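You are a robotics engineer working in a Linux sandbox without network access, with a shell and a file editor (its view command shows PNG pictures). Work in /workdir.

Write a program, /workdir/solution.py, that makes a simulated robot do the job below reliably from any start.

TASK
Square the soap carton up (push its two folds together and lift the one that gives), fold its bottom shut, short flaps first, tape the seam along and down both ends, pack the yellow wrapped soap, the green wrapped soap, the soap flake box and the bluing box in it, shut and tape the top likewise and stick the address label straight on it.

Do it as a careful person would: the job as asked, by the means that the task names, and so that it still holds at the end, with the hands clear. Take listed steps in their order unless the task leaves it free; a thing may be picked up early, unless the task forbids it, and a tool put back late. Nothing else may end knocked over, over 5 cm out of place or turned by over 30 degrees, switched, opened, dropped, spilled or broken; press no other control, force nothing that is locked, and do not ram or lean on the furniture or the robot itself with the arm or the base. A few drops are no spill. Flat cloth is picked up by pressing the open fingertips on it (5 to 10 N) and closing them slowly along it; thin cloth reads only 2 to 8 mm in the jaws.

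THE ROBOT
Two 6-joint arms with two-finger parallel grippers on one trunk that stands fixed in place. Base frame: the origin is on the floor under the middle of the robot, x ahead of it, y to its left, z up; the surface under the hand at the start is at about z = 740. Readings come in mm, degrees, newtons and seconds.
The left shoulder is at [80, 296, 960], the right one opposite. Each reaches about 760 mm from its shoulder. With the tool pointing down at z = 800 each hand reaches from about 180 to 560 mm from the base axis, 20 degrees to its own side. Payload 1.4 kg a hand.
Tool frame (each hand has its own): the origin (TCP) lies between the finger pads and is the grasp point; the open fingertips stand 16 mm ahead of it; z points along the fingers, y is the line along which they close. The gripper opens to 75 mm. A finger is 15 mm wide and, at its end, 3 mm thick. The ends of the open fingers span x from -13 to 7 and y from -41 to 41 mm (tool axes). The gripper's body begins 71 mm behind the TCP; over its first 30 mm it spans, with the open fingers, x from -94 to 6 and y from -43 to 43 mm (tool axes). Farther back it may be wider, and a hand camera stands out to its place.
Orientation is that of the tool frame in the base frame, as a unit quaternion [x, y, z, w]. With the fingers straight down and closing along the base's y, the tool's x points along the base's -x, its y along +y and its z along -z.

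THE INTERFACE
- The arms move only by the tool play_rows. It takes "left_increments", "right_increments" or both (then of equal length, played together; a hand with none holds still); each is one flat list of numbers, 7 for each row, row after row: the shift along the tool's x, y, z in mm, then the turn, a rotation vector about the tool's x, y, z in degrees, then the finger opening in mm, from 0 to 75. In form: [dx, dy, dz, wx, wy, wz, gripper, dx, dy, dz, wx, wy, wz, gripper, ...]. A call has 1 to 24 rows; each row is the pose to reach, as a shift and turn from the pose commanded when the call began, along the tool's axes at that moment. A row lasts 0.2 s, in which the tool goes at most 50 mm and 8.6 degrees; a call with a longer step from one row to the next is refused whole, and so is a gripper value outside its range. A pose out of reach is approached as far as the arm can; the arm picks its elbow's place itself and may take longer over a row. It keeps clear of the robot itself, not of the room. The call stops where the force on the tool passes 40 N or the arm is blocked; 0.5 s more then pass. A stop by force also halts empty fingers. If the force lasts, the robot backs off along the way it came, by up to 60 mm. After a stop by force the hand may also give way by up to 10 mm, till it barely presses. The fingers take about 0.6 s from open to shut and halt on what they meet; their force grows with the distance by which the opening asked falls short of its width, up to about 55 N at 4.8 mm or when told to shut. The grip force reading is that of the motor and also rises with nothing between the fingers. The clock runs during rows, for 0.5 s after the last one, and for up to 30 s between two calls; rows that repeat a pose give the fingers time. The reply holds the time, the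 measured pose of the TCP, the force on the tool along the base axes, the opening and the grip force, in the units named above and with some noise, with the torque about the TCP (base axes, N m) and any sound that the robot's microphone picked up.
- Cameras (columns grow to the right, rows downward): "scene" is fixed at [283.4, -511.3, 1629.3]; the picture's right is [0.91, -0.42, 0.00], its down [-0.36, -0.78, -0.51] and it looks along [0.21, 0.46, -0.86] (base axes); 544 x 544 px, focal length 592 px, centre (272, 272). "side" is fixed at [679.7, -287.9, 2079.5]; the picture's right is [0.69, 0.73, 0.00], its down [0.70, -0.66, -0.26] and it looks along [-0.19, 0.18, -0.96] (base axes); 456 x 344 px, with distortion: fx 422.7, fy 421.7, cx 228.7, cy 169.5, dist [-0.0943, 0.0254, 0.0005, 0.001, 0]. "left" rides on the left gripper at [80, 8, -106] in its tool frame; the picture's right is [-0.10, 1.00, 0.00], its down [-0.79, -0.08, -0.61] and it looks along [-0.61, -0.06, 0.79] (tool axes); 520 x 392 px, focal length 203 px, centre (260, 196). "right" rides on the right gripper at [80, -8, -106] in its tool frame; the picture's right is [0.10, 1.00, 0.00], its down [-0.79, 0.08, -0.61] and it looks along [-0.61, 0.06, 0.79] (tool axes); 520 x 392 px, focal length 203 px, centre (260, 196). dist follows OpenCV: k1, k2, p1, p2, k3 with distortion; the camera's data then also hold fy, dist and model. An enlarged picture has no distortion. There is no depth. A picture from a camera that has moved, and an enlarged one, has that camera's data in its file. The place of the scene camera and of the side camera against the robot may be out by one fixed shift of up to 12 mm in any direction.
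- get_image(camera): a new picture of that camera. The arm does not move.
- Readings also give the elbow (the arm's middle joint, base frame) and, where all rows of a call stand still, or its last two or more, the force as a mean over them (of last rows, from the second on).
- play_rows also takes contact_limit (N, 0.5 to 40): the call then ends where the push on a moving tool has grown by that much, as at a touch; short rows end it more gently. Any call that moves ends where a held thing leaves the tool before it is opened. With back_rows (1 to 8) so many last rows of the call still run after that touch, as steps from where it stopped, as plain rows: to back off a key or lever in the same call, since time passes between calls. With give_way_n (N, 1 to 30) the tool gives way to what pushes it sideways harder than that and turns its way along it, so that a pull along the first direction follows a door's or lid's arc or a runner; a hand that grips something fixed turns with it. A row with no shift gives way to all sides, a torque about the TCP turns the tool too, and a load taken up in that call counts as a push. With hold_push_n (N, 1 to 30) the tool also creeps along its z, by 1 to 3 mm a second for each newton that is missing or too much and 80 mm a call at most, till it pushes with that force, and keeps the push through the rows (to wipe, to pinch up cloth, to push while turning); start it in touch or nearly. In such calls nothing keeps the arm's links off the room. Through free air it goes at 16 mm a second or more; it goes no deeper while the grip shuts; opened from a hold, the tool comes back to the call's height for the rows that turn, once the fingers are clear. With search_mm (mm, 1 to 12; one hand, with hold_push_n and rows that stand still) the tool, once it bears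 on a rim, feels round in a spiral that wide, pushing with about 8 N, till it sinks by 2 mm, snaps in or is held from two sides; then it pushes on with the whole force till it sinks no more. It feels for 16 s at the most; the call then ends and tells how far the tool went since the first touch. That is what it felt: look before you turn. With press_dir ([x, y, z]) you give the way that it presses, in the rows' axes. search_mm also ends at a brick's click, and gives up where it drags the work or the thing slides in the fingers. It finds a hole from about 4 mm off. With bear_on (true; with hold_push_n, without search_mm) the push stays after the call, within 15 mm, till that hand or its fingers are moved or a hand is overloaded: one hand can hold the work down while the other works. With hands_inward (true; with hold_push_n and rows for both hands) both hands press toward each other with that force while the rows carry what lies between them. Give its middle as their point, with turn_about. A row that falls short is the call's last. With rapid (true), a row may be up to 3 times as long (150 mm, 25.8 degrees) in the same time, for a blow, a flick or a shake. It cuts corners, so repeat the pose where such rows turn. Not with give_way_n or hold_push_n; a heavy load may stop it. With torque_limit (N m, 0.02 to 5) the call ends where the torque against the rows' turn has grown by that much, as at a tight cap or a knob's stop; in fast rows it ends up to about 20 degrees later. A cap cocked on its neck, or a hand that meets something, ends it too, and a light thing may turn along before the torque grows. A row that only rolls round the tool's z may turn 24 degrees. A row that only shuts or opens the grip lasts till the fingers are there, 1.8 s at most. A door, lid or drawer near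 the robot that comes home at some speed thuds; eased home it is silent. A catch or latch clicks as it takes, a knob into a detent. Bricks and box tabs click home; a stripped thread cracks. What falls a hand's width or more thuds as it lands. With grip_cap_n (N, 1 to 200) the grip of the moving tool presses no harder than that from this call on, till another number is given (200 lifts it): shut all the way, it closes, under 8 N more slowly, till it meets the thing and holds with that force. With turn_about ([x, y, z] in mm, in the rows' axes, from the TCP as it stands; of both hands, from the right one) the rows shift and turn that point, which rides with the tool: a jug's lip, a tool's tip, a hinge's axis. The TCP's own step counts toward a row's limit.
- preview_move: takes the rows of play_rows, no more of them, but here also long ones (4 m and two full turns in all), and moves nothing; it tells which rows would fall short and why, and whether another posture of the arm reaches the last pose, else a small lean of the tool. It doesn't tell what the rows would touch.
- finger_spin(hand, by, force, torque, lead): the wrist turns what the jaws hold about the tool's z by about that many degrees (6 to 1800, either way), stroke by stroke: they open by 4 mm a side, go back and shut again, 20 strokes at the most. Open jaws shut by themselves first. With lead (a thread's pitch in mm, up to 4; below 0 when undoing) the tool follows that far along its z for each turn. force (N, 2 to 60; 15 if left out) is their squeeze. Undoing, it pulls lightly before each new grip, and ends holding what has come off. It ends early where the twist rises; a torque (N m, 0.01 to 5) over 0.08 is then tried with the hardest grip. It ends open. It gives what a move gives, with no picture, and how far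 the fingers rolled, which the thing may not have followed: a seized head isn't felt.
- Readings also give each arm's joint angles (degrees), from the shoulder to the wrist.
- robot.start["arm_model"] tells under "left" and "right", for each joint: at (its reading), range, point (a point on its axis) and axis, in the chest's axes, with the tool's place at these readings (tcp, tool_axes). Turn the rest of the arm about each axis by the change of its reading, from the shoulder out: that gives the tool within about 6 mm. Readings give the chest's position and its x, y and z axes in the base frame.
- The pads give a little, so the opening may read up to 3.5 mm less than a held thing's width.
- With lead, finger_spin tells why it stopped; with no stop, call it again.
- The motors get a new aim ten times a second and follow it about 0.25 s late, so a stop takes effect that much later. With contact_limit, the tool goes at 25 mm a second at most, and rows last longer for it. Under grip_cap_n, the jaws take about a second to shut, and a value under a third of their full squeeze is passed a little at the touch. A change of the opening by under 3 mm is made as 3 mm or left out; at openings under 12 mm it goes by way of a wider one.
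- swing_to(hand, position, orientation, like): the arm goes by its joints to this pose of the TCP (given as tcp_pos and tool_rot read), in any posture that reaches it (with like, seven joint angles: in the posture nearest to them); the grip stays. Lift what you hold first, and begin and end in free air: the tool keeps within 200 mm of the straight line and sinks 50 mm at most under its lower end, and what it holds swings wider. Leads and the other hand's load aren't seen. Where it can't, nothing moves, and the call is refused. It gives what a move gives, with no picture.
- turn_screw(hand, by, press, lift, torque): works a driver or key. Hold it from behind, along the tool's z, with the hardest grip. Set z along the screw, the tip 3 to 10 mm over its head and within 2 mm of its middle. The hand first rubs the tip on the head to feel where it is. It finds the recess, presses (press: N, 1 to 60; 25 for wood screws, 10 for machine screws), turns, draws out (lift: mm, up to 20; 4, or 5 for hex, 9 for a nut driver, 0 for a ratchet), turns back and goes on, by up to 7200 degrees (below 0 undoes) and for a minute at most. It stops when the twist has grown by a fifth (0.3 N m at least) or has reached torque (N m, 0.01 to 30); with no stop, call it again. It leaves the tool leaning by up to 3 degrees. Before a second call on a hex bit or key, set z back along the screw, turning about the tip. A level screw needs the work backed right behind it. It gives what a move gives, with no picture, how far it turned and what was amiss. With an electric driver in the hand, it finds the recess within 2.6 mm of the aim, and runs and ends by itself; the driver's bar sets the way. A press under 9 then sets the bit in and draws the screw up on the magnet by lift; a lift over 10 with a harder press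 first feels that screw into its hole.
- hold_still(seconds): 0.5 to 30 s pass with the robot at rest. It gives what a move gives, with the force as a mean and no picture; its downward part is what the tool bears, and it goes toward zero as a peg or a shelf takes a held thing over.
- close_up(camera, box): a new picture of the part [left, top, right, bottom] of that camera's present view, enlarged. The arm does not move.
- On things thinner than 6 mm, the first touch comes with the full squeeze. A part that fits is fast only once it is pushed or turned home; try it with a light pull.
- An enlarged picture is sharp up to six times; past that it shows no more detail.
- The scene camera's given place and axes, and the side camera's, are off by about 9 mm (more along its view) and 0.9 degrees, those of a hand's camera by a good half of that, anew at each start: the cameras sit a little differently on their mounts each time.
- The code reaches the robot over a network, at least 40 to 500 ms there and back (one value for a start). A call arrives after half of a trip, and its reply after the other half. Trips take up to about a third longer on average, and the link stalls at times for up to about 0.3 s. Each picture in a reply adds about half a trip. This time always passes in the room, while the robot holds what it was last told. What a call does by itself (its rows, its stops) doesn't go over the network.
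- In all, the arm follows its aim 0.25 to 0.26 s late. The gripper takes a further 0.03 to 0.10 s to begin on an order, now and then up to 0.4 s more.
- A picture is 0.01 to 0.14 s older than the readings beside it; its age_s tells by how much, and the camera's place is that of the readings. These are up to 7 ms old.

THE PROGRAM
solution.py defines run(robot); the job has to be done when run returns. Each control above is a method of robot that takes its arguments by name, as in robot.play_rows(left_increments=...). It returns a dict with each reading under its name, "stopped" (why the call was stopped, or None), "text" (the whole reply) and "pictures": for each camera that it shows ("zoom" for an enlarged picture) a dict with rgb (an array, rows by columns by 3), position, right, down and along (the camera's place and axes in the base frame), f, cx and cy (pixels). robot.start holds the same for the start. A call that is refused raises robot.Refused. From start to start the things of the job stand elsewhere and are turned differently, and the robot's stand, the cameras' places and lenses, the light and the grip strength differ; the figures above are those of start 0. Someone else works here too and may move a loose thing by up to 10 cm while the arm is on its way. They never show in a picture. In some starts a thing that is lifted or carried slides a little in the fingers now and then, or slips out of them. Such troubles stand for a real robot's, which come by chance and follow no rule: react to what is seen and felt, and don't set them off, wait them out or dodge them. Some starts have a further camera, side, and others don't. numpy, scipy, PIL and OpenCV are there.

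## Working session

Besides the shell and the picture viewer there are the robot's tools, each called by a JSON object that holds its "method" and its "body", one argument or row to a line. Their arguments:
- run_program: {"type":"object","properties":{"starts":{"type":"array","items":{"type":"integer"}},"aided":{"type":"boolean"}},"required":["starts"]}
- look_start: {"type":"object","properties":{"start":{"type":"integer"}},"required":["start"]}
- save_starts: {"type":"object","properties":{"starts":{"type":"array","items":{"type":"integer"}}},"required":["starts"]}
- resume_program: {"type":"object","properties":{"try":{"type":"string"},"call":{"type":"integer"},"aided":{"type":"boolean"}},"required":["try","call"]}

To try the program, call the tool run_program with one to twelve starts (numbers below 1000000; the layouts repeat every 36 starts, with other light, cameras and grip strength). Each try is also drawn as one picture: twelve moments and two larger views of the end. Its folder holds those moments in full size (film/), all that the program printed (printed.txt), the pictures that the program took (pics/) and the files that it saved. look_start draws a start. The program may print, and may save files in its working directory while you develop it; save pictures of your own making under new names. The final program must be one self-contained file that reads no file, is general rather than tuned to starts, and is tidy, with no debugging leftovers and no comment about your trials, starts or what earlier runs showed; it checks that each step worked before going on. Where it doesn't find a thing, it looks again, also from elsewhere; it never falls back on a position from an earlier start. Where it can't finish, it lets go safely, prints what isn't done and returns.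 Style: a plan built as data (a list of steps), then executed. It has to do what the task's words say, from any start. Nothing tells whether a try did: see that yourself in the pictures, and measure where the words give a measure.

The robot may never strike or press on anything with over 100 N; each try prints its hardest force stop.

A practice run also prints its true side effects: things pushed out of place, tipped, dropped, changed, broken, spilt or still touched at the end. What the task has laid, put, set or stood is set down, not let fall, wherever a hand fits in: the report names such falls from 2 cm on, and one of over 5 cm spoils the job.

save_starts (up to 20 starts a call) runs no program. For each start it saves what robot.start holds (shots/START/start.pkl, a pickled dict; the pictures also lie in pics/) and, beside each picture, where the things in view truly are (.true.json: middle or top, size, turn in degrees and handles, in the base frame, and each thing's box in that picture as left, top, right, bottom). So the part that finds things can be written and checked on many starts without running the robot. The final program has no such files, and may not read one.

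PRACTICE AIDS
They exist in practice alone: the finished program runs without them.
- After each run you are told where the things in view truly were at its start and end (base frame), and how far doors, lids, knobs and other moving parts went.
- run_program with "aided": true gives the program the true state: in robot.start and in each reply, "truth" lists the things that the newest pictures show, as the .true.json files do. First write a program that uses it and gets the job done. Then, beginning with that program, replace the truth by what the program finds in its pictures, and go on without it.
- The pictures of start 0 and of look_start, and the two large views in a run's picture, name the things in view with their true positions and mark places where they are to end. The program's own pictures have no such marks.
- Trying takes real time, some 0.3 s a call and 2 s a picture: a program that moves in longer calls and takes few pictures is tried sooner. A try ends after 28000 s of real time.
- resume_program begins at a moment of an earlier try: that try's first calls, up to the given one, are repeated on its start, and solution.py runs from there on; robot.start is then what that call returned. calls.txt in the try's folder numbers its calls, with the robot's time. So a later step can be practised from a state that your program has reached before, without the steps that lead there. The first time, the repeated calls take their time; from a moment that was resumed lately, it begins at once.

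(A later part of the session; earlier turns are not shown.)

```bash
cd /workdir; cat src/a_base.py src/b_shape.py src/d_rig.py src/e_plan.py
```

```text
import functools
import itertools
import math
import re

import cv2
import numpy as np
from scipy.spatial.distance import cdist
from scipy.spatial.transform import Rotation

HANDS = ("left", "right")
CAMERAS = ("scene", *HANDS)
OTHER = {"left": "right", "right": "left"}
TABLE = 740.0


# ---------------------------------------------------------------- geometry

def vec(*values):
    return np.array(values, float)


def unit(v):
    return np.asarray(v, float) / np.linalg.norm(v)


def turn(rotvec):
    """Rotation matrix of a rotation vector in degrees."""
    return cv2.Rodrigues(np.radians(np.asarray(rotvec, float)))[0]


def turn_of(matrix):
    return np.degrees(Rotation.from_matrix(matrix).as_rotvec())


def cos(angle):
    return math.cos(math.radians(angle))


def sin(angle):
    return math.sin(math.radians(angle))


def rx(a):
    return np.array([[1, 0, 0], [0, cos(a), -sin(a)], [0, sin(a), cos(a)]])


def ry(a):
    return np.array([[cos(a), 0, sin(a)], [0, 1, 0], [-sin(a), 0, cos(a)]])


def rz(a):
    return np.array([[cos(a), -sin(a), 0], [sin(a), cos(a), 0], [0, 0, 1]])


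def heading(v):
    return math.degrees(math.atan2(v[1], v[0]))


def wrap(angle, period=360.0):
    return (angle + period / 2) % period - period / 2


def limited(value, bound):
    """The value, eased so that it stays within the bound either way."""
    return bound * np.tanh(value / bound)


def tool_axes(z, x):
    """Tool frame with the fingers along z and its x as near to x as can be."""
    z = unit(z)
    x = unit(np.asarray(x, float) - z * np.dot(z, x))
    return np.column_stack([x, np.cross(z, x), z])


DOWN = ry(180)
UP = vec(0, 0, 1)


class Pose:
    """A place p and axes R; pose @ pose chains, pose(points) maps points."""

    def __init__(self, p=(0, 0, 0), R=np.eye(3)):
        self.p, self.R = np.array(p, float), np.array(R, float)

    def __matmul__(self, other):
        return Pose(self(other.p), self.R @ other.R)

    def __call__(self, points):
        return np.asarray(points, float) @ self.R.T + self.p

    def inv(self):
        return Pose(-self.R.T @ self.p, self.R.T)

    def shifted(self, shift):
        return Pose(self.p + shift, self.R)

    def backed(self, distance):
        return self.shifted(-distance * self.R[:, 2])

    def towards(self, other, share):
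        twist = turn_of(self.R.T @ other.R)
        return Pose(self.p + share * (other.p - self.p), self.R @ turn(share * twist))

    def gap(self, other):
        return np.linalg.norm(other.p - self.p), np.linalg.norm(turn_of(self.R.T @ other.R))


# ---------------------------------------------------------------- the arms

SIDE = {"left": -1, "right": 1}
SAFE_RANGE = np.array([[-100, 120], [-60, 110], [32, 168], [-86, 86], [5, 175], [-116, 116.0]])
UPPER_ARM, FOREARM, WRIST = vec(0, 0, 264), vec(-60, 0, 245), vec(0, 0, 73.9)
WRIST_TO_TCP = vec(44, 0, 166.4)


def arm_base(hand):
    return vec(60, -300 * SIDE[hand], 960)


def arm_frames(hand, q):
    """Frames of upper arm, forearm, wrist link and tool for six joint angles."""
    s = SIDE[hand]
    upper = Pose(arm_base(hand), rz(s * q[0])) @ Pose((20, 0, 0), ry(q[1]))
    fore = upper @ Pose(UPPER_ARM, ry(q[2]))
    wrist = fore @ Pose(FOREARM, ry(q[3]))
    tool = wrist @ Pose(WRIST, rx(s * (q[4] - 90)) @ rz(s * q[5])) @ Pose(WRIST_TO_TCP)
    return upper, fore, wrist, tool


def forward(hand, q):
    return arm_frames(hand, q)[-1]


def inverse(hand, pose):
    """Joint angles for a tool pose; too far away, the elbow angle comes out too small."""
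    s = SIDE[hand]
    centre = pose(-WRIST_TO_TCP) - arm_base(hand)
    yaw = heading(centre)
    local = rz(-yaw) @ pose.R
    lean = math.degrees(math.asin(min(1, max(-1, -local[1, 2]))))
    pitch = wrap(heading(local[[2, 0], 2]) - 135) + 135
    roll = heading(((ry(pitch) @ rx(lean)).T @ local)[:, 0])
    out = math.hypot(centre[0], centre[1]) - 20 - WRIST[2] * sin(pitch)
    up = centre[2] - WRIST[2] * cos(pitch)
    a, b = UPPER_ARM[2], math.hypot(FOREARM[0], FOREARM[2])
    bend_cos = (out ** 2 + up ** 2 - a * a - b * b) / (2 * a * b)
    bend = math.degrees(math.acos(min(1, max(-1, bend_cos))))
    shoulder = heading((up, out)) - heading((a + b * cos(bend), b * sin(bend)))
    elbow = bend + heading((FOREARM[2], -FOREARM[0])) - 100 * max(0.0, bend_cos - 1)
    return vec(s * yaw, shoulder, elbow, pitch - shoulder - elbow, 90 + s * lean, s * roll)


def sag(q):
    """How far the joints give under the arm's own weight, beyond their readings."""
    pitch = q[1] + q[2] + q[3]
    hang = 0.9 * sin(pitch) * cos(q[4] - 90) + 0.5 * sin(pitch) - 0.22 * cos(pitch)
    lean = 0.5 * cos(pitch) * -sin(q[4] - 90)
    fore = 3.2 * sin(q[1] + q[2] - 14) + hang
    upper = 8.0 * sin(q[1]) + fore
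    return vec(0, 0.04 * upper, 0.04 * fore, 0.45 * hang + 0.14 * np.tanh(hang / 0.05),
               0.45 * lean + 0.14 * np.tanh(lean / 0.05), 0)


FRICTION = vec(0.22, 0.52, 0.55, 0.38, 0.45, 0.42)
STIFFNESS = vec(80, 80, 80, 10, 10, 10)
TIP = vec(0, 0, 15)


def pushing(hand, pose, force, point=TIP):
    """The pose to command so that the soft arm stands at pose, exerting force at a tool point."""
    q = inverse(hand, pose)
    slopes = np.array([forward(hand, q + d)(point) - forward(hand, q - d)(point) for d in 0.5 * np.eye(6)])
    torques = np.degrees(slopes) @ np.asarray(force, float) / 1000
    return forward(hand, q + np.degrees(torques / STIFFNESS))

# ---------------------------------------------------------------- shapes and clearance

class Block:
    """A block: the pose of its middle and its size along that pose's axes."""

    def __init__(self, pose, size):
        self.pose, self.size = pose, np.array(size, float)

    def corners(self):
        return self.pose(self.size / 2 * np.array([(x, y, z) for x in (-1, 1) for y in (-1, 1) for z in (-1, 1)]))

    def moved(self, pose):
        return Block(pose @ self.pose, self.size)

    def dots(self):
        """Balls without a radius, all over the block."""
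        xs, ys, zs = (np.linspace(-s / 2, s / 2, 2 + int(s / 30)) for s in self.size)
        return placed(self.pose, np.array([(x, y, z, 0) for x in xs for y in ys for z in zs]))


def span(frame, xs, ys, zs):
    """The block between these bounds along the axes of a frame."""
    return Block(frame @ Pose(np.mean([xs, ys, zs], axis=1)), np.ptp([xs, ys, zs], axis=1))


FINGER_SECTIONS = ((12.5, 3, -9), (5, 4, -16), (-4, 6, -25), (-14, 8, -34), (-25, 13, -45), (-38, 19, -60), (-54, 26, -94))
FINGER_BALLS = np.array([[x, thick - r, z, r] for z, thick, back in FINGER_SECTIONS for r in [max(3.5, thick / 2)]
                         for x in np.linspace(8 - r, back + r, 2 + int((8 - back) / (2 * r + 12)))])
BODY_BALLS = np.array([[x, y, -75, 14] for x in (-80, -55, -30, -5) for y in (-30, 0, 30)]
                      + [[-44, 0, z, 31] for z in (-105, -135, -170)]
                      + [[-80, 0, -100, 15], [88, 0, -121, 19]] + [[x, 0, -122, 6] for x in range(0, 70, 11)], float)
WRIST_BALLS = np.array([[0, 0, 0, 38], [0, 0, 40, 34], [-50, 0, 74, 34], [0, 0, 74, 34]], float)
ARM_BALLS = np.array([[-60, 0, z, 36] for z in (60, 110, 160, 205)] + [[0, 0, 0, 48]], float)
UPPER_BALLS = np.array([[0, 0, z, 46] for z in range(0, 264, 44)], float)
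NOTHING = np.zeros((0, 4))


def placed(pose, balls):
    return np.column_stack([pose(balls[:, :3]), balls[:, 3]])


@functools.lru_cache(maxsize=None)
def gripper_balls(opening):
    finger = FINGER_BALLS + (0, opening / 2, 0, 0)
    return np.vstack([np.stack([finger, finger * (1, -1, 1, 1)], 1).reshape(-1, 4), BODY_BALLS])


def hand_balls(hand, pose, opening, q):
    """Balls (centre, radius) that cover fingers, gripper, camera and forearm; the fingertips come first."""
    _, fore, wrist, _ = arm_frames(hand, q)
    return np.vstack([placed(pose, gripper_balls(opening)), placed(wrist, WRIST_BALLS), placed(fore, ARM_BALLS)])


def clearances(balls, blocks):
    """For each ball, its distance from the nearest of the blocks."""
    places, axes, sizes = (np.array(v) for v in zip(*[(b.pose.p, b.pose.R, b.size) for b in blocks]))
    excess = np.abs((balls[:, :3] - places[:, None]) @ axes) - sizes[:, None] / 2
    return (np.sqrt((np.maximum(excess, 0) ** 2).sum(2)) + np.minimum(excess.max(2), 0)).min(0) - balls[:, 3]


def balls_apart(a, b):
    return (cdist(a[:, :3], b[:, :3]) - b[:, 3]).min(1) - a[:, 3]


ROBOT = [Block(Pose((45, 0, 825)), (250, 880, 66)), Block(Pose((-30, 0, 1200)), (70, 70, 700)),
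         Block(Pose((65, 300, 930)), (100, 100, 150)), Block(Pose((65, -300, 930)), (100, 100, 150))]
TABLE_TOP = Block(Pose((600, 0, TABLE - 50)), (800, 2000, 100))

# ---------------------------------------------------------------- moving

class Trouble(Exception):
    """A step did not work out."""


def in_steps(start, goals, step, spin):
    """Rows of poses, by hand, through the goals, no more than step mm and spin degrees apart."""
    rows = []
    for goal in goals:
        far, turned = np.max([start[h].gap(goal[h]) for h in goal], axis=0)
        count = max(1, int(np.ceil(max(far / step, turned / spin) - 1e-6)))
        rows += [{h: start[h].towards(goal[h], (i + 1) / count) for h in goal} for i in range(count)]
        start = goal
    return rows


class Rig:
    """The robot in true coordinates: corrects readings and commands by the calibration."""

    def __init__(self, robot):
        self.robot, self.reply = robot, robot.start
        self.offsets = {h: np.zeros(6) for h in HANDS}
        self.told = {h: self.read(h) for h in HANDS}
        self.aim = {h: self.pose(h) for h in HANDS}
        self.lead = {h: np.zeros(6) for h in HANDS}
        self.led = {h: inverse(h, self.aim[h]) for h in HANDS}
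        self.grip = {h: float(np.clip(round(self.opening(h)), 0, 75)) for h in HANDS}
        self.nominal_mounts = {h: Pose((80, -8 * SIDE[h], -106), tool_axes(
            (-0.6097, 0.0597 * SIDE[h], 0.7902), (0.0974 * SIDE[h], 0.9953, 0))) for h in HANDS}
        self.mounts = dict(self.nominal_mounts)
        self.scene = View(robot.start["pictures"]["scene"], "scene")
        self.casts = dict.fromkeys(CAMERAS, np.zeros(3))
        self.held, self.unsure, self.heard = dict.fromkeys(HANDS, NOTHING), set(), []

    def read(self, hand):
        return Pose(self.reply[hand + "_tcp_pos"], Rotation.from_quat(self.reply[hand + "_tool_rot"]).as_matrix())

    def opening(self, hand):
        return self.reply[hand + "_opening"]

    def to_true(self, hand, pose):
        q = inverse(hand, pose)
        return forward(hand, q + sag(q) + self.offsets[hand])

    def pose(self, hand):
        return self.to_true(hand, self.read(hand))

    def room(self, hand, pose):
        """Degrees that the joints have left to their ends at this pose."""
        q = inverse(hand, pose) - self.offsets[hand]
        return min((q - SAFE_RANGE[:, 0]).min(), (SAFE_RANGE[:, 1] - q).min())

    def adopt(self, calibration):
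        self.offsets, self.mounts = calibration["offsets"], calibration["mounts"]
        self.scene.pose = nudged(self.scene.told, calibration["scene"])
        self.aim = {h: forward(h, self.led[h] + self.offsets[h]) for h in HANDS}

    def balls(self, hand):
        """Balls that cover the whole arm as it stands, with what it holds."""
        pose = self.pose(hand)
        q = inverse(hand, pose)
        return np.vstack([hand_balls(hand, pose, round(self.opening(hand)), q),
                          placed(arm_frames(hand, q)[0], UPPER_BALLS), placed(pose, self.held[hand])])

    def look(self, camera, box=None):
        if box is None:
            picture = self.robot.get_image(camera=camera)["pictures"][camera]
        else:
            picture = self.robot.close_up(camera=camera, box=[int(v) for v in box])["pictures"]["zoom"]
        view = View(picture, camera, self.scene.pose)
        if camera in HANDS:
            tool = view.told @ self.nominal_mounts[camera].inv()
            view.joints = inverse(camera, tool)
            view.pose = self.to_true(camera, tool) @ self.mounts[camera]
        view.cast = self.casts[camera]
        view.mask_out(np.vstack([self.balls(h) for h in HANDS]))
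        return view

    def look_at(self, place, size, cameras=CAMERAS):
        """Views of the space this wide around a place, from those of the cameras that have it before them."""
        views = []
        for camera in cameras:
            if camera in HANDS:
                pose, f, frame = self.pose(camera) @ self.mounts[camera], 203, vec(520, 392)
            else:
                pose, f, frame = self.scene.pose, self.scene.f, 2 * self.scene.centre
            local = pose.inv()(place)
            depth = max(local[2], 1)
            middle, half = frame / 2 + f * local[:2] / depth, frame / frame[1] * f * size / 2 / depth
            if local[2] > 40 and (np.abs(middle - frame / 2) < frame / 2 + 0.4 * half).all():
                low = np.clip(middle - half, 0, frame - 2 * half)
                views.append(self.look(camera, (*low, *low + 2 * half) if half[1] < 0.4 * frame[1] else None))
        return views

    def command(self, hand, pose):
        """The pose to ask for, with the joints led on by as much as their friction holds them back."""
        q = inverse(hand, pose) - self.offsets[hand]
        self.lead[hand] = np.clip(self.lead[hand] + 2.5 * (q - self.led[hand]), -FRICTION, FRICTION)
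        self.led[hand] = q
        return forward(hand, np.clip(q - sag(q) + self.lead[hand], SAFE_RANGE[:, 0], SAFE_RANGE[:, 1]))

    def follow(self, paths, grips=None, step=35.0, spin=7.0, rest=0, may_stop=False, **options):
        """Leads one or both hands through lists of poses in step; tells whether they went the whole way."""
        grips = {h: float((grips or {}).get(h, self.grip[h])) for h in paths}
        goals = [{h: path[min(k, len(path) - 1)] for h, path in paths.items()}
                 for k in range(max(len(path) for path in paths.values()))]
        goals = in_steps(self.aim, goals, step, spin)
        rows = in_steps(self.told, [{h: self.command(h, goal[h]) for h in paths} for goal in goals], 49.5, 8.5)
        rows += [rows[-1]] * rest
        self.grip.update(grips)
        for first in range(0, len(rows), 24):
            chunk, increments = rows[first:first + 24], {}
            for h in paths:
                shifts = [self.told[h].inv() @ row[h] for row in chunk]
                increments[h + "_increments"] = [float(v) for s in shifts for v in (*s.p, *turn_of(s.R), grips[h])]
            self.reply = self.robot.play_rows(**increments, **options)
            self.heard += re.findall(r"\w+", " ".join(re.findall(r"heard: (.*)", self.reply["text"])))
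            short = re.search(r"(\w+) hand out of reach.*?row (\d+)", self.reply["text"])
            stopped = self.reply["stopped"] or short and short[0]
            if stopped: log('STOP', [l for l in self.reply["text"].split(chr(10)) if not l.startswith(('left_', 'right_', 'chest', 'time')) and 'allow a turn' not in l])  # DEV
            for h in paths:
                self.told[h], self.aim[h] = chunk[int(short[2]) - 1 if short else -1][h], goals[-1][h]
                dev_lag(self, h)  # DEV
                if stopped:
                    self.aim[h] = self.to_true(h, self.told[h])
            for h in HANDS:
                if self.reply["stopped"] or short and short[1] == h:
                    self.told[h], self.aim[h] = self.read(h), self.pose(h)
                    self.unsure.add(h)
            if stopped and may_stop:
                return False
            if stopped:
                raise Trouble(f"stopped: {stopped}")
        return True

    def both(self, pairs, **options):
        """Leads both hands through a list of poses by hand."""
        self.follow({h: [pair[h] for pair in pairs] for h in HANDS}, **options)

    def wait(self, seconds):
        self.reply = self.robot.hold_still(seconds=seconds)

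    def resync(self, hand):
        """In free air: sets the commanded pose anew, which a call that ended early leaves in doubt."""
        self.aim[hand] = self.pose(hand)
        self.told[hand] = told = self.command(hand, self.aim[hand])
        self.reply = self.robot.swing_to(hand=hand, position=told.p.tolist(), like=self.reply[hand + "_joint angles"],
                                         orientation=Rotation.from_matrix(told.R).as_quat().tolist())
        self.unsure.discard(hand)

    def go(self, hand, *poses, grip=None, **options):
        self.follow({hand: poses}, None if grip is None else {hand: grip}, **options)

    def work_fingers(self, poses, grip, rest=3, **options):
        """Opens or shuts hands at these poses. A stop halts the fingers and lets both arms go slack, so they are told again."""
        aims, grips = {**self.aim, **poses}, {**self.grip, **dict.fromkeys(poses, grip)}
        if not self.follow({h: [poses[h]] for h in poses}, grips, rest=rest, may_stop=True, **options):
            self.follow({h: [aims[h]] for h in HANDS}, grips, step=12, rest=rest, may_stop=True)

    def set_grip(self, hand, grip, rest=3, **options):
        self.work_fingers({hand: self.aim[hand]}, grip, rest, **options)

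    def settle(self, hand, goal, within=1.5, tries=3):
        """Moves the command on until the hand itself stands at the goal."""
        for _ in range(tries):
            at = self.pose(hand)
            far, turned = at.gap(goal)
            aim = self.aim[hand]
            if max(far, turned) < within or aim.gap(at)[0] > 30:
                break
            self.go(hand, Pose(aim.p + 0.9 * (goal.p - at.p), turn(0.9 * turn_of(goal.R @ at.R.T)) @ aim.R), rest=1)

# ---------------------------------------------------------------- choosing postures

class Stance:
    """Poses of one or both hands at one moment, with the work that their tips may touch.
    Poses that are only commanded, in order to press on something, need to clear nothing but the robot."""

    offsets = dict.fromkeys(HANDS, np.zeros(6))

    def __init__(self, poses, work=(), openings=None, held=(), others=(), commanded=False, apart=25):
        self.poses, self.work, self.openings, self.held = poses, list(work), openings or {}, held
        self.others, self.commanded, self.apart = list(others), commanded, apart


COMFORT = vec(10, 10, 14, 10, 10, 12)


def own_clearances(hand, q, opening, balls):
    """Clearances to the robot's body: as they are, or as the robot reckons them by its readings if that is less."""
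    room, read = clearances(balls, ROBOT), q - Stance.offsets[hand]
    if room.min() > 50:
        return room
    return np.minimum(room, 5 + clearances(hand_balls(hand, forward(hand, read), opening, read), ROBOT))


def strain(stance, obstacles):
    """How far joints and clearances fall short of what is comfortable; all zero if they don't."""
    parts, bodies = [], []
    for hand, pose in stance.poses.items():
        q, opening = inverse(hand, pose), stance.openings.get(hand, 0)
        parts.append(1.5 * (COMFORT - np.minimum(q - SAFE_RANGE[:, 0], SAFE_RANGE[:, 1] - q)))
        bodies.append(hand_balls(hand, pose, opening, q))
        parts.append(14 - own_clearances(hand, q, opening, bodies[-1]))
        if stance.commanded:
            continue
        behind_tips = np.linalg.norm(gripper_balls(opening)[:, [0, 2]] - (0, 15), axis=1)
        wanted = np.r_[np.clip(0.2 * behind_tips - 3, -3, 12), np.full(9, 15)]
        parts.append(wanted - clearances(bodies[-1], stance.work + [TABLE_TOP]))
        parts.append(14 - clearances(bodies[-1], obstacles + stance.others))
    if len(stance.held):
        parts.append(10 - clearances(stance.held, obstacles + ROBOT))
        bodies[-1] = np.vstack([bodies[-1], stance.held])
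    if len(bodies) == 2:
        parts.append(stance.apart - balls_apart(*bodies))
    return np.maximum(np.concatenate(parts), 0)


def worst(stances, obstacles):
    return max(strain(stance, obstacles).max() for stance in stances)


def minimise(residuals, x, rounds=14, longest=1.5):
    """Damped Gauss-Newton steps on the sum of squares; gives the numbers and their residuals."""
    now, damping = residuals(x), 1.0
    for _ in range(rounds):
        slopes = np.array([residuals(x + d) - now for d in 0.02 * np.eye(len(x))]).T / 0.02
        for _ in range(5):
            step = np.linalg.solve(slopes.T @ slopes + damping * np.eye(len(x)), -slopes.T @ now)
            step *= min(1.0, longest / (np.abs(step).max() + 1e-9))
            after = residuals(x + step)
            if after @ after < now @ now:
                break
            damping, longest = 5 * damping, 0.6 * np.abs(step).max()
        else:
            break
        gain, x, now, damping = now @ now - after @ after, x + step, after, damping / 3
        if gain < 0.3 + 0.01 * (now @ now):
            break
    return x, now


def tune(stances_of, usual, leeway, obstacles=(), starts=()):
    """The numbers near the usual ones for which all stances are comfortable, and the worst strain left."""
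    usual, leeway, best = np.array(usual, float), np.array(leeway, float), None

    def residuals(x):
        return np.concatenate([2 * x] + [strain(s, list(obstacles)) for s in stances_of(usual + leeway * x)])

    for first in (usual, *starts):
        x, left = minimise(residuals, (np.array(first) - usual) / leeway)
        if best is None or left @ left < best[0]:
            best = left @ left, usual + leeway * x, left[len(x):].max()
        if best[2] < 3:
            break
    return best[1:]


def leaning(frame, toward, left, spin):
    """Fingers down in a frame, the hand spun about them and then leant along its x and y."""
    return frame.R @ turn((-left, toward, 0)) @ rz(spin) @ DOWN


# ---------------------------------------------------------------- ways through free air

class Space:
    """Tells which joint angles of one arm keep clear of blocks and of the other arm."""

    def __init__(self, rig, hand, blocks, other, opening, held):
        self.hand, self.blocks, self.other = hand, list(blocks) + ROBOT + [TABLE_TOP], other
        self.opening, self.held = opening, held
        self.low, self.high = (SAFE_RANGE + rig.offsets[hand][:, None] + (2, -2)).T
        self.ends = []

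    def balls(self, q):
        pose = forward(self.hand, q)
        return np.vstack([hand_balls(self.hand, pose, self.opening, q), placed(pose, self.held)])

    def room(self, q):
        balls = self.balls(q)
        own = own_clearances(self.hand, q, self.opening, balls[:len(balls) - len(self.held)])
        return min(clearances(balls, self.blocks).min(), own.min(), balls_apart(balls, self.other).min() - 8)

    def free(self, q):
        """Well clear, or near an end of the way and no closer to things than that end is."""
        return self.room(q) >= min([22] + [room - 1.5 + 0.7 * np.abs(q - end).max() for end, room in self.ends])

    def open_between(self, a, b):
        count = int(np.abs((b - a) * JOINT_REACH).sum() / 14) + 2
        return all(self.free(a + (b - a) * share) for share in (0.5 + 0.618 * np.arange(count)) % 1)

    def way(self, start, goal):
        """Joint angles from start to goal, by way of as few and as near postures as can be found."""
        self.ends = [(q, self.room(q)) for q in (start, goal)]
        if self.open_between(start, goal):
            return [start, goal]
        random = np.random.default_rng(0)
        trees = [[start]], [[goal]]
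        for k in range(1500):
            mine, theirs = trees[k % 2], trees[1 - k % 2]
            stem = mine[random.integers(len(mine))]
            spread = random.choice([4, 10, 20]) * vec(0.7, 0.7, 0.7, 1.2, 1.2, 1.5)
            share = random.choice([0, 0.3, 0.5])
            q = np.clip(stem[-1] + share * (theirs[0][0] - stem[-1]) + random.normal(0, spread), self.low, self.high)
            if self.free(q) and self.open_between(stem[-1], q):
                mine.append(stem + [q])
                for branch in sorted(theirs, key=lambda b: np.abs(b[-1] - q).sum())[:2]:
                    if self.open_between(q, branch[-1]):
                        return self.shortened((mine[-1] + branch[::-1])[::1 - 2 * (k % 2)])
        raise Trouble(f"no free way for the {self.hand} hand")

    def shortened(self, way):
        for _ in range(3):
            for i in range(len(way) - 2, 0, -1):
                if self.open_between(way[i - 1], way[i + 1]):
                    del way[i]
                    continue
                nearer = 0.6 * way[i] + 0.2 * (way[i - 1] + way[i + 1])
                if self.free(nearer) and all(self.open_between(nearer, way[j]) for j in (i - 1, i + 1)):
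                    way[i] = nearer
        return way


JOINT_REACH = vec(6, 6, 5, 4, 3, 2)


def row_joints(hand, way, step):
    """Joint angles along a way, one row of motion apart."""
    rows = [way[0]]
    for a, b in zip(way, way[1:]):
        count = int(np.abs(b - a).max() / 0.8) + 1
        fine = [a + (b - a) * (i + 1) / count for i in range(count)]
        for q in fine[:-1]:
            far, turned = forward(hand, rows[-1]).gap(forward(hand, q))
            if far > 0.8 * step or turned > step / 7:
                rows.append(q)
        rows.append(b)
    return rows


def travel(rig, goals, blocks, grips=None, step=44.0, rest=0):
    """Takes one or both hands through free air to their goals, together where that is safe."""
    grips = grips or {}
    for hand in rig.unsure & set(goals):
        rig.resync(hand)
    at = {h: inverse(h, rig.pose(h) if h not in goals else rig.aim[h]) for h in HANDS}
    spaces = {h: Space(rig, h, blocks, None, max(rig.grip[h], grips.get(h, 0)), rig.held[h]) for h in HANDS}
    ends = {h: inverse(h, goal) for h, goal in goals.items()}
    order = sorted(goals, key=lambda h: -balls_apart(spaces[h].balls(ends[h]), spaces[OTHER[h]].balls(at[OTHER[h]])).min())
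    rows = {}
    for hand in order:
        if rig.room(hand, goals[hand]) < -2:
            raise Trouble(f"out of reach for the {hand} hand")
        spaces[hand].other = spaces[OTHER[hand]].balls(at[OTHER[hand]])
        rows[hand] = row_joints(hand, spaces[hand].way(at[hand], ends[hand]), step)
        at[hand] = ends[hand]
    if len(order) == 2:
        first, second = order
        for wait in range(0, len(rows[first]) + 3, 3):
            later = rows[second][:1] * wait + rows[second]
            pairs = [(rows[first][min(k, len(rows[first]) - 1)], q) for k, q in enumerate(later + later[-1:] * len(rows[first]))]
            if all(balls_apart(spaces[first].balls(a), spaces[second].balls(b)).min() > 25 for a, b in pairs):
                break
        rows[second] = later
    rig.follow({h: [forward(h, q) for q in rows[h][1:]] for h in rows}, grips, step=49, spin=8.4, rest=rest)
```

```bash
cd /workdir; cat src/f_carton.py src/g_gun.py src/j_job.py src/m_turn.py
```

```text
# ---------------------------------------------------------------- the carton

BOARD, FLAP = 3.5, 86.0
HALF_LENGTH, HALF_WIDTH, SHORT_HINGE, LONG_HINGE = 121.75, 86.75, 47.0, 50.5
FLAPS = {"left": (0, 1), "right": (0, -1), "far": (1, 0), "near": (-1, 0)}
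LONG_FLAPS = ("far", "near")


def flap_frame(box, flap, angle):
    """Frame on the hinge of an upper flap: x out of its outer face, z up the flap. box is the frame
    of the standing carton: in the middle of its walls, y along the seam to the left, z up."""
    x, y = FLAPS[flap]
    return box @ Pose((x * HALF_WIDTH, y * HALF_LENGTH, LONG_HINGE if x else SHORT_HINGE),
                      rz(heading((x, y))) @ ry(-angle))


def carton_blocks(box, angles, solid=True):
    """The standing carton as blocks: its walls down to the table, and the upper flaps at these angles."""
    depth = box.p[2] - TABLE
    blocks = [Block(flap_frame(box, f, a) @ Pose((0, 0, FLAP / 2)), (BOARD, 233 if FLAPS[f][0] else 163, FLAP))
              for f, a in angles.items()]
    if solid:
        return blocks + [Block(box @ Pose((0, 0, (SHORT_HINGE - depth) / 2)), (177, 247, SHORT_HINGE + depth))]
    return blocks + [Block(flap_frame(box, f, 0) @ Pose((0, 0, -(depth + 50) / 2)),
                           (BOARD, 247 if FLAPS[f][0] else 177, depth + 50)) for f in FLAPS]


def fingertip(axes, normal, opening=0.0, side=0):
    """The point of a fingertip, in the tool frame, that meets a face with this outward normal."""
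    return vec(0.5, side * (opening / 2 + 1), 13.5) - vec(6.5, 1.5, 2.5) * np.tanh(3 * axes.T @ normal)


def touching(axes, point, normal, gap=0.0, opening=0.0, side=0):
    return Pose(point + gap * normal - axes @ fingertip(axes, normal, opening, side), axes)


def on_flap(box, flap, angle, radius, along, axes, gap=0.0, opening=0.0, side=0):
    """The hand with a fingertip on the outer face of a flap; along counts toward the box's x or y."""
    frame = flap_frame(box, flap, angle)
    point = frame((BOARD / 2, 0, radius)) + along * box.R[:, 1 if FLAPS[flap][0] else 0]
    return touching(axes, point, frame.R[:, 0], gap, opening, side)


def flap_push(box, flap, angle, radius):
    """The force that a flap takes, this far from its hinge, on its way to being shut."""
    moment = (290 if FLAPS[flap][0] else 205) * min(1.0, 0.1 + angle / 60)
    return -moment / radius * flap_frame(box, flap, angle).R[:, 0]


def blend(x, at, knots):
    """Numbers between rows of x, which hold at the knots."""
    return np.array([np.interp(at, knots, column) for column in np.reshape(x, (len(knots), -1)).T])

# ---------------------------------------------------------------- the tape gun

# Its frame: origin in the roller, x from the handle toward the roller, z up as it lies on the table.
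ROLLER, ROLL, HANDLE_Y, GUN_WEIGHT, GUN_MIDDLE = 12.0, vec(-106, 58, 0), 30.0, 4.5, vec(-125, 50, 0)
GUN_BALLS = np.array([[0, 0, z, 12] for z in (-17, 0, 17)] + [[-11, 20, z, 6] for z in (-20, 0, 20)]
                     + [[ROLL[0] + 40 * cos(a), ROLL[1] + 40 * sin(a), z, 16] for a in range(0, 360, 40) for z in (-14, 14)]
                     + [[x, HANDLE_Y, 2, 16] for x in (-180, -215, -250, -284)]
                     + [[x, 8, -24, 6] for x in (-30, -60, -90)], float)


def gun_grasp(back, tilt, flipped):
    """The hand on the handle, in the gun's frame; flipped, its camera looks from over the roll."""
    return Pose((-back, HANDLE_Y, -4), ry(-tilt) @ DOWN @ rz(180 * flipped))


def gun_at(box, along, height, rise):
    """The gun over the seam: roller at this place against the carton's top, handle raised by rise."""
    x = vec(0, -cos(rise), -sin(rise))
    return box @ Pose((0, along, LONG_HINGE + BOARD / 2 + height), np.column_stack([x, np.cross((-1, 0, 0), x), (-1, 0, 0)]))

# ---------------------------------------------------------------- what is known, and looking again

SURVEY = {"left": [(12, 5, 104, 66, 90, 10), (12, 8, 100, 62, 112, -55), (40, -2, 108, 62, 116, -80),
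                   (20, 22, 80, 48, 80, -75), (8, 8, 116, 42, 56, 40), (20, 18, 86, 76, 72, 85)],
          "right": [(6, 5, 104, 66, 90, 5), (-12, 8, 100, 62, 112, -62), (14, -2, 108, 62, 118, -100),
                    (20, 22, 80, 48, 80, -75), (8, 8, 116, 42, 56, 40), (20, 18, 86, 76, 72, 85)]}
REST = {"left": forward("left", (-5, 2, 98, 72, 90, 0)), "right": forward("right", (-18, 2, 98, 72, 90, 0))}
GUN_BLOCKS = [span(Pose(), (-297, -160), (18, 42), (-29, 18)), span(Pose(), (-165, -52), (-5, 112), (-29, 29)),
              span(Pose(), (-60, 12), (-12, 35), (-29, 27))]
LOOKOUT = {"left": (345, 65, 1085, 100), "right": (255, -355, 952, 0)}
THING_MATCH, CARTON_MATCH, CLEAR_MATCH = 0.4, 0.16, 0.215


class Job:
    """The robot, and all that is known of the table and the things on it."""

    def __init__(self, robot):
        self.rig = Rig(robot)
        self.table = self.carton = self.gun = self.gun_home = self.feeder = None
        self.goods, self.packed, self.clutter, self.mishaps = {}, {}, [], []
        self.square_at = self.route = self.work = self.zone = self.keeping = None
        self.holding, self.pressing, self.lost = {}, False, {}

    def things(self):
        """Blocks for each of the loose things on the table."""
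        things = {name: [block] for name, block in self.goods.items()}
        if self.gun:
            things["gun"] = [block.moved(self.gun) for block in GUN_BLOCKS]
        if self.feeder:
            things["feeder"] = [FEEDER.moved(self.feeder), Block(self.feeder, LABEL)]
        if self.carton:
            things["carton"] = self.carton.blocks()
        carried = [name for name, _ in self.holding.values()]
        return {name: blocks for name, blocks in things.items() if name not in carried}

    def other_goods(self, name):
        return [good for other, good in {**self.goods, **self.packed}.items() if other != name and other not in self.lost]

    def take_up(self, hand, name, grasp, balls):
        self.holding[hand], self.rig.held[hand] = (name, grasp), placed(grasp.inv(), balls)

    def let_be(self, hand, place):
        name, self.rig.held[hand] = self.holding.pop(hand)[0], NOTHING
        if name in GOODS:
            self.goods[name] = place
        if name == "gun":
            self.gun = place

    def obstacles(self, *without):
        return self.clutter + [b for name, blocks in self.things().items() if name not in without for b in blocks]

    def travel(self, goals, grips=None, **options):
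        """Takes hands to their goals; an idle hand that would be in the way goes to rest."""
        for hand, goal in list(goals.items()):
            idle = OTHER[hand] not in goals and not (self.keeping or self.pressing)
            wanted = np.vstack([hand_balls(hand, p, 75, inverse(hand, p)) for p in (goal, goal.backed(-80))])
            if idle and balls_apart(wanted, self.rig.balls(OTHER[hand])).min() < 60:
                goals = {**goals, OTHER[hand]: REST[OTHER[hand]]}
        travel(self.rig, goals, self.obstacles(), grips, **options)


def look_round(job, postures=range(6)):
    """Views of the whole table from several postures of both arms."""
    views = []
    for k in postures:
        job.travel({h: forward(h, SURVEY[h][k]) for h in HANDS}, dict.fromkeys(HANDS, 75), rest=2)
        views += [job.rig.look(camera) for camera in (CAMERAS if k == 1 else HANDS)]
    return views


def sure(found, least, what):
    pose, match = found
    if match < least:
        raise Trouble(f"the {what} is not to be seen")
    return pose


def survey(job):
    """Calibrates arms and cameras by views of the table, and finds all things in them."""
    rig = job.rig
    views = look_round(job)
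    calibration = calibrate(views, rig.nominal_mounts)
    log('calibrated', calibration['good'], calibration['miss'])  # DEV
    if min(calibration["good"][h] for h in HANDS) < 150:
        raise Trouble("the cameras show too little of the table")
    rig.adopt(calibration)
    Stance.offsets = rig.offsets
    dump('survey.pkl', dict(views=[plain(v) for v in views], start=list(DEV.truth.values())))  # DEV
    middle = level_grid(np.arange(330, 640, 10.0), np.arange(-450, 250, 10.0), TABLE)
    for camera in CAMERAS:
        tints = [chroma(v.sample(v.rgb, middle))[v.sees(middle)] for v in views if v.camera == camera]
        rig.casts[camera] = np.median(np.vstack(tints), axis=0) - WOOD
    for view in views:
        view.cast = rig.casts[view.camera]
    table = job.table = Table(views)
    for name in sorted(GOODS):
        job.goods[name] = sure(find_good(views, table, name, job.other_goods(name)), THING_MATCH, name)
    job.feeder = sure(find_label(views, table), THING_MATCH, "label")
    job.gun = job.gun_home = sure(find_gun(views, table), THING_MATCH - 0.1, "tape gun")
    job.carton = Carton(sure(find_flat(views, table), CARTON_MATCH, "carton"), 2.0)
    job.clutter = table.clutter(views, [b for blocks in job.things().values() for b in blocks])
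    dev_survey(job, views)  # DEV


def stand_back(job, hands=HANDS):
    """Takes hands to where they look down on the carton and leave the scene camera's view of it free."""
    def pose(x):
        return Pose(x[:3], tool_axes(vec(*job.carton.pose.p[:2], TABLE + 50) - x[:3], (-1, 0, -1)) @ rz(x[3]))

    job.travel({h: pose(tune(lambda x: [Stance({h: pose(x)}, openings={h: 75})], LOOKOUT[h], (25, 25, 20, 20), job.obstacles())[0])
                for h in hands}, rest=2)


def see_carton(job, *flaps, reach=16, swing=5, widely=False):
    """Measures where the carton is and how the named upper flaps stand; gives how far it was off (mm).
    job.mishaps lists the other ways in which it may have come to lie."""
    before, screens = job.carton, job.obstacles("carton")[len(job.clutter):]

    def fitted(guess, far, turned):
        sight = Sight(views, guess.pose.p, 250 + far, screens)
        seen = Carton(sight.fit(guess.model(), guess.pose, far, turned), guess.wall, guess.upper, guess.lower)
        loose_walls = seen.upper == seen.lower == OPEN and (job.mishaps or seen.wall > 10)
        if loose_walls:
            seen = fit_walls(sight, seen)
        for flap in flaps:
            seen.upper[flap] = flap_angle(sight, seen, flap)
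        if flaps or loose_walls:
            seen.pose = sight.fit(seen.model(), seen.pose, 6, 1)
        return seen, sight.match(seen.model(), seen.pose) * (1.5 if seen.upper == seen.lower == SHUT else 1)

    for last_look in (bool(job.keeping or job.holding or job.pressing), True):
        views = job.rig.look_at(before.pose.p, 460 + 2 * reach)
        seen, match = fitted(before, reach, swing)
        if match < CLEAR_MATCH + 0.04 * bool(job.mishaps):
            log('   weak %.2f' % match)  # DEV
            searches = [(before, 112, 36)] + [(guess, 72, 20) for guess in job.mishaps]
            if widely and match < CARTON_MATCH:
                views = [job.rig.look(camera) for camera in CAMERAS]
                searches += [(guess, 200, 60) for guess in (before, *job.mishaps)]
            other, fit = max((fitted(*search) for search in searches), key=lambda option: option[1])
            if fit > max(match + 0.03, CLEAR_MATCH - 0.02):
                seen, match = other, fit
        dev_carton(job, views, seen, match, flaps)  # DEV
        if match > (CLEAR_MATCH if job.mishaps and not last_look else CARTON_MATCH - 0.04 * (last_look and not job.mishaps)):
            job.carton, job.mishaps = seen, []
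            return np.dot(before.pose.gap(seen.pose), (1, 2.5))
        if last_look:
            raise Trouble("the carton is not to be seen as it should stand")
        stand_back(job)


def fit_walls(sight, carton):
    """The open carton with the angle between its walls measured."""
    for step, count, reach, swing in ((3.0, 6, 24, 2.3), (1.5, 2, 4.5, 0.6)):
        options = [carton.sheared(wall) for wall in np.clip(carton.wall + step * np.arange(-count, count + 1), 2, 135)]
        models = [option.model() for option in options]
        for option, model in zip(options, models):
            option.pose = sight.best_near(model, option.pose, reach, swing, step)[0]
        carton = options[np.argmax([sight.match(m, o.pose, max(1.2, 0.7 * step)) for o, m in zip(options, models)])]
    return carton


def flap_angle(sight, carton, flap):
    def score(angle, blur):
        return sight.scores(carton.flap_model(flap, angle), carton.pose, np.zeros((1, 3)), blur)[0]

    angles = np.arange(-15, 58 if flap in LONG_FLAPS else 121, 3.0)
    if flap in LONG_FLAPS and carton.upper[flap] == 90:
        shut = score(90, 2.1)
        angles = [a for a in angles if score(a, 2.1) > (max(20, 8 + 1.6 * shut) if 31 < a < 46 else 25 + 3 * max(shut, 0))]
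        if not angles:
            return 90.0
    rough = max(angles, key=lambda a: score(a, 2.1) * (1.5 if abs(a - carton.upper[flap]) < 13 else 1))
    return max(rough + np.arange(-2, 3.0), key=lambda a: score(a, 1.2))


def approach(job, plan, grips, *flaps):
    """Takes hands to the start that plan() gives with its moves, again if the carton has moved meanwhile."""
    for _ in range(3):
        start, moves = plan()
        job.travel(start, grips, rest=1)
        if see_carton(job, *flaps) < 11:
            if any(job.rig.aim[h].gap(start[h])[0] > 10 for h in start):
                job.travel(start, grips, rest=1)
            return moves
    raise Trouble("the carton does not stay in place")


def see_close(job, model, guess, size, hand, least=THING_MATCH):
    """The pose of a thing that is about at guess, from a close look; None if it is not there."""
    views = job.rig.look_at(guess.p, size + 120, ("scene", hand))
    pose, match = best_fit(views, model, [guess], size, 16, 16, job.carton.blocks())
    dev_thing(job, views, model, guess, pose, match)  # DEV
    return pose if match > least else None


def search(job, find, what):
    """Looks for a thing all over the table: from where the hands are, then from elsewhere."""
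    found, match = find([job.rig.look(camera) for camera in CAMERAS], job.table)
    log('   searched', what, match)  # DEV
    if match > THING_MATCH + 0.1:
        return found
    return sure(find(look_round(job, (1, 3, 5)), job.table), THING_MATCH - 0.1, what)

# ---------------------------------------------------------------- turning the carton between two fingertips

def pinch_pose(axis, hand, x, gap=0.0):
    """Closed fingertips on a short wall, where the y of axis meets it."""
    slant, swing, roll = x
    normal, along = -SIDE[hand] * axis.R[:, 1], axis.R @ vec(sin(swing), 0, -cos(swing))
    axes = tool_axes(along * sin(slant) - normal * cos(slant), np.cross(axis.R[:, 1], along)) @ rz(-SIDE[hand] * roll)
    return touching(axes, axis.p + normal * (HALF_LENGTH + BOARD / 2), normal, gap)


def pinching(axis, hand, x, squeeze):
    return pushing(hand, pinch_pose(axis, hand, x), squeeze * SIDE[hand] * axis.R[:, 1] + 0.6 * UP)


def pinch_evenly(rig, box, axis, leans, squeeze):
    """Pinches with the two fingertips right across from each other, or else the open carton would be sheared.
    Gives the shift of each hand's command that this took."""
    shifts = dict.fromkeys(HANDS, np.zeros(3))

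    def poses(gap):
        return {h: pinch_pose(axis, h, leans[h], gap).shifted(shifts[h]) for h in HANDS}

    def misses():
        return {h: (rig.pose(h)(TIP) - pinch_pose(axis, h, leans[h])(TIP)) @ axis.R * (1, 0, 1) @ axis.R.T for h in HANDS}

    rig.both([poses(5)], step=12, rest=2)
    for attempt in range(4):
        shifts = {h: shifts[h] - (0.8 if attempt else 1) * miss for h, miss in misses().items()}
        rig.both([poses(8), poses(-3)] + [{h: pinching(axis, h, leans[h], squeeze).shifted(shifts[h]) for h in HANDS}], step=8, rest=1)
        log('  misses', *[miss @ axis.R for miss in misses().values()])  # DEV
        uneven = np.subtract(*misses().values()) @ box.R * (1, 0, 0.4)
        if np.linalg.norm(uneven) < (0.42 + 0.2 * attempt) * squeeze:
            return shifts
    raise Trouble("the fingertips do not meet the carton evenly")


def carry(job, stages_of, result):
    """Pinches the carton and takes the pinch through stages (lists of axes), pausing after each for it to swing;
    then checks that it stands as the result should."""
    rig, squeeze = job.rig, 6.4 if result.lower == SHUT else 4.8

    def plan():
        stages, leans = stages_of(job.carton.pose), {}
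        axes = [axis for stage in stages for axis in stage]
        keys = [(axes[0], 25), (axes[-1], 25), (axes[0], 0)] + [(stage[-1], 0) for stage in stages]
        for hand in HANDS:
            def stances(x):
                at_walls = [Stance({hand: pinch_pose(axis, hand, x, gap)}, [Block(axis, (330, 247, 330))]) for axis, gap in keys]
                return at_walls + [Stance({hand: pinching(axis, hand, x, 0.8 * squeeze)}, commanded=True) for axis, _ in keys[2:]]

            leans[hand], left = tune(stances, (52, 40, -18), (8, 25, 4), job.obstacles("carton"))
            log('  pinch', hand, leans[hand], round(left, 1))  # DEV
        return {h: pinch_pose(axes[0], h, leans[h], 25) for h in HANDS}, leans

    def apart(axis, gap, back=0.0):
        return {h: pinch_pose(axis, h, leans[h], gap).backed(back) for h in HANDS}

    leans = approach(job, plan, dict.fromkeys(HANDS, 0))
    stages = stages_of(job.carton.pose)
    job.mishaps = [job.carton]
    shifts = pinch_evenly(rig, job.carton.pose, stages[0][0], leans, squeeze)
    dev_note(job, 'pinched')  # DEV
    job.mishaps += [Carton(lying(job.work, wall), wall, result.upper, result.lower) for wall in (88, 65)]
    job.carton = result
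    for stage in stages:
        rig.both([{h: pinching(axis, h, leans[h], squeeze).shifted(shifts[h] / 2) for h in HANDS} for axis in stage], step=9, spin=3, rest=3)
        dev_note(job, 'carry')  # DEV
    rig.both([apart(stages[-1][-1], 25)], step=12, rest=1)
    rig.both([apart(stages[-1][-1], 25, 60)], step=30)
    stand_back(job)
    see_carton(job, reach=48, swing=14)
    if job.carton.lies() or job.carton.lower != result.lower:
        raise Trouble("the carton has slipped from the fingers")


def level_frame(box):
    """The frame on the table under the carton's middle, with its y along the carton's."""
    return Pose((*box.p[:2], TABLE), rz(heading(box.R[:, 1]) - 90))


def ahead(frame, *places):
    return [frame @ Pose((x, 0, z)) for x, z in places]


def at_work(job, lower):
    """The carton as it is to stand in the work place, on open or on shut flaps."""
    return Carton(standing(*job.work.p[:2], heading(job.work.R[:, 0]), lower == SHUT), lower=lower)


def stand_up(job):
    """Lifted near its nearer end, the lying carton swings to hang by that end, and is set down so."""
    result = at_work(job, job.carton.lower)

    def stages(box):
        swing = ahead(level_frame(box), (-36, box.p[2] - TABLE - 5), (-24, 142), (4, 184), (34, 210))
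        height = result.pose.p[2] - TABLE + 36
        over, *down = ahead(job.work, (12, 210), (12, height + 9), (-5, height - 3))
        return [swing, [swing[-1].towards(over, k) for k in np.linspace(0, 1, 6)], down]

    carry(job, stages, result)


def turn_bottom_up(job):
    if job.carton.lies():
        if abs(job.carton.wall - 90) > 9:
            square_up(job)
        stand_up(job)
    bring_to_work(job, 42, 16)


def turn_upright(job):
    """Lifted low and off its middle, the carton swings most of the way over, and is laid on its bottom."""
    def stages(box):
        start = ahead(level_frame(box), (-19, box.p[2] - TABLE - 35), (-19, box.p[2] - TABLE - 15))
        return [start + ahead(job.work, (-5, 145), (0, 180)), ahead(job.work, (-45, 178), (-55, 160)),
                ahead(job.work, (-50, 137), (-15, 132), (12, 114), (32, 87), (19, 87))]

    if job.carton.lies():
        stand_up(job)
    elif job.carton.lower == OPEN:
        carry(job, stages, at_work(job, SHUT))
    bring_to_work(job)


def bring_to_work(job, near=26, straight=5.5):
    """Lifts the standing carton to the work place if it is off by more than so many mm or degrees."""
    def stages(box):
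        height = box.p[2] - TABLE + 28
        start, goal = level_frame(box) @ Pose((0, 0, height)), job.work @ Pose((0, 0, height))
        return [[start] + [start.towards(goal, k).shifted(12 * UP) for k in np.linspace(0, 1, 5)] + [goal]]

    for attempt in range(3):
        far, turned = level_frame(job.carton.pose).gap(job.work)
        if far < near + 8 * attempt and turned < straight + attempt:
            return
        carry(job, stages, Carton(at_work(job, job.carton.lower).pose, job.carton.wall, job.carton.upper, job.carton.lower))
    raise Trouble("the carton does not come to stand in its place")
```

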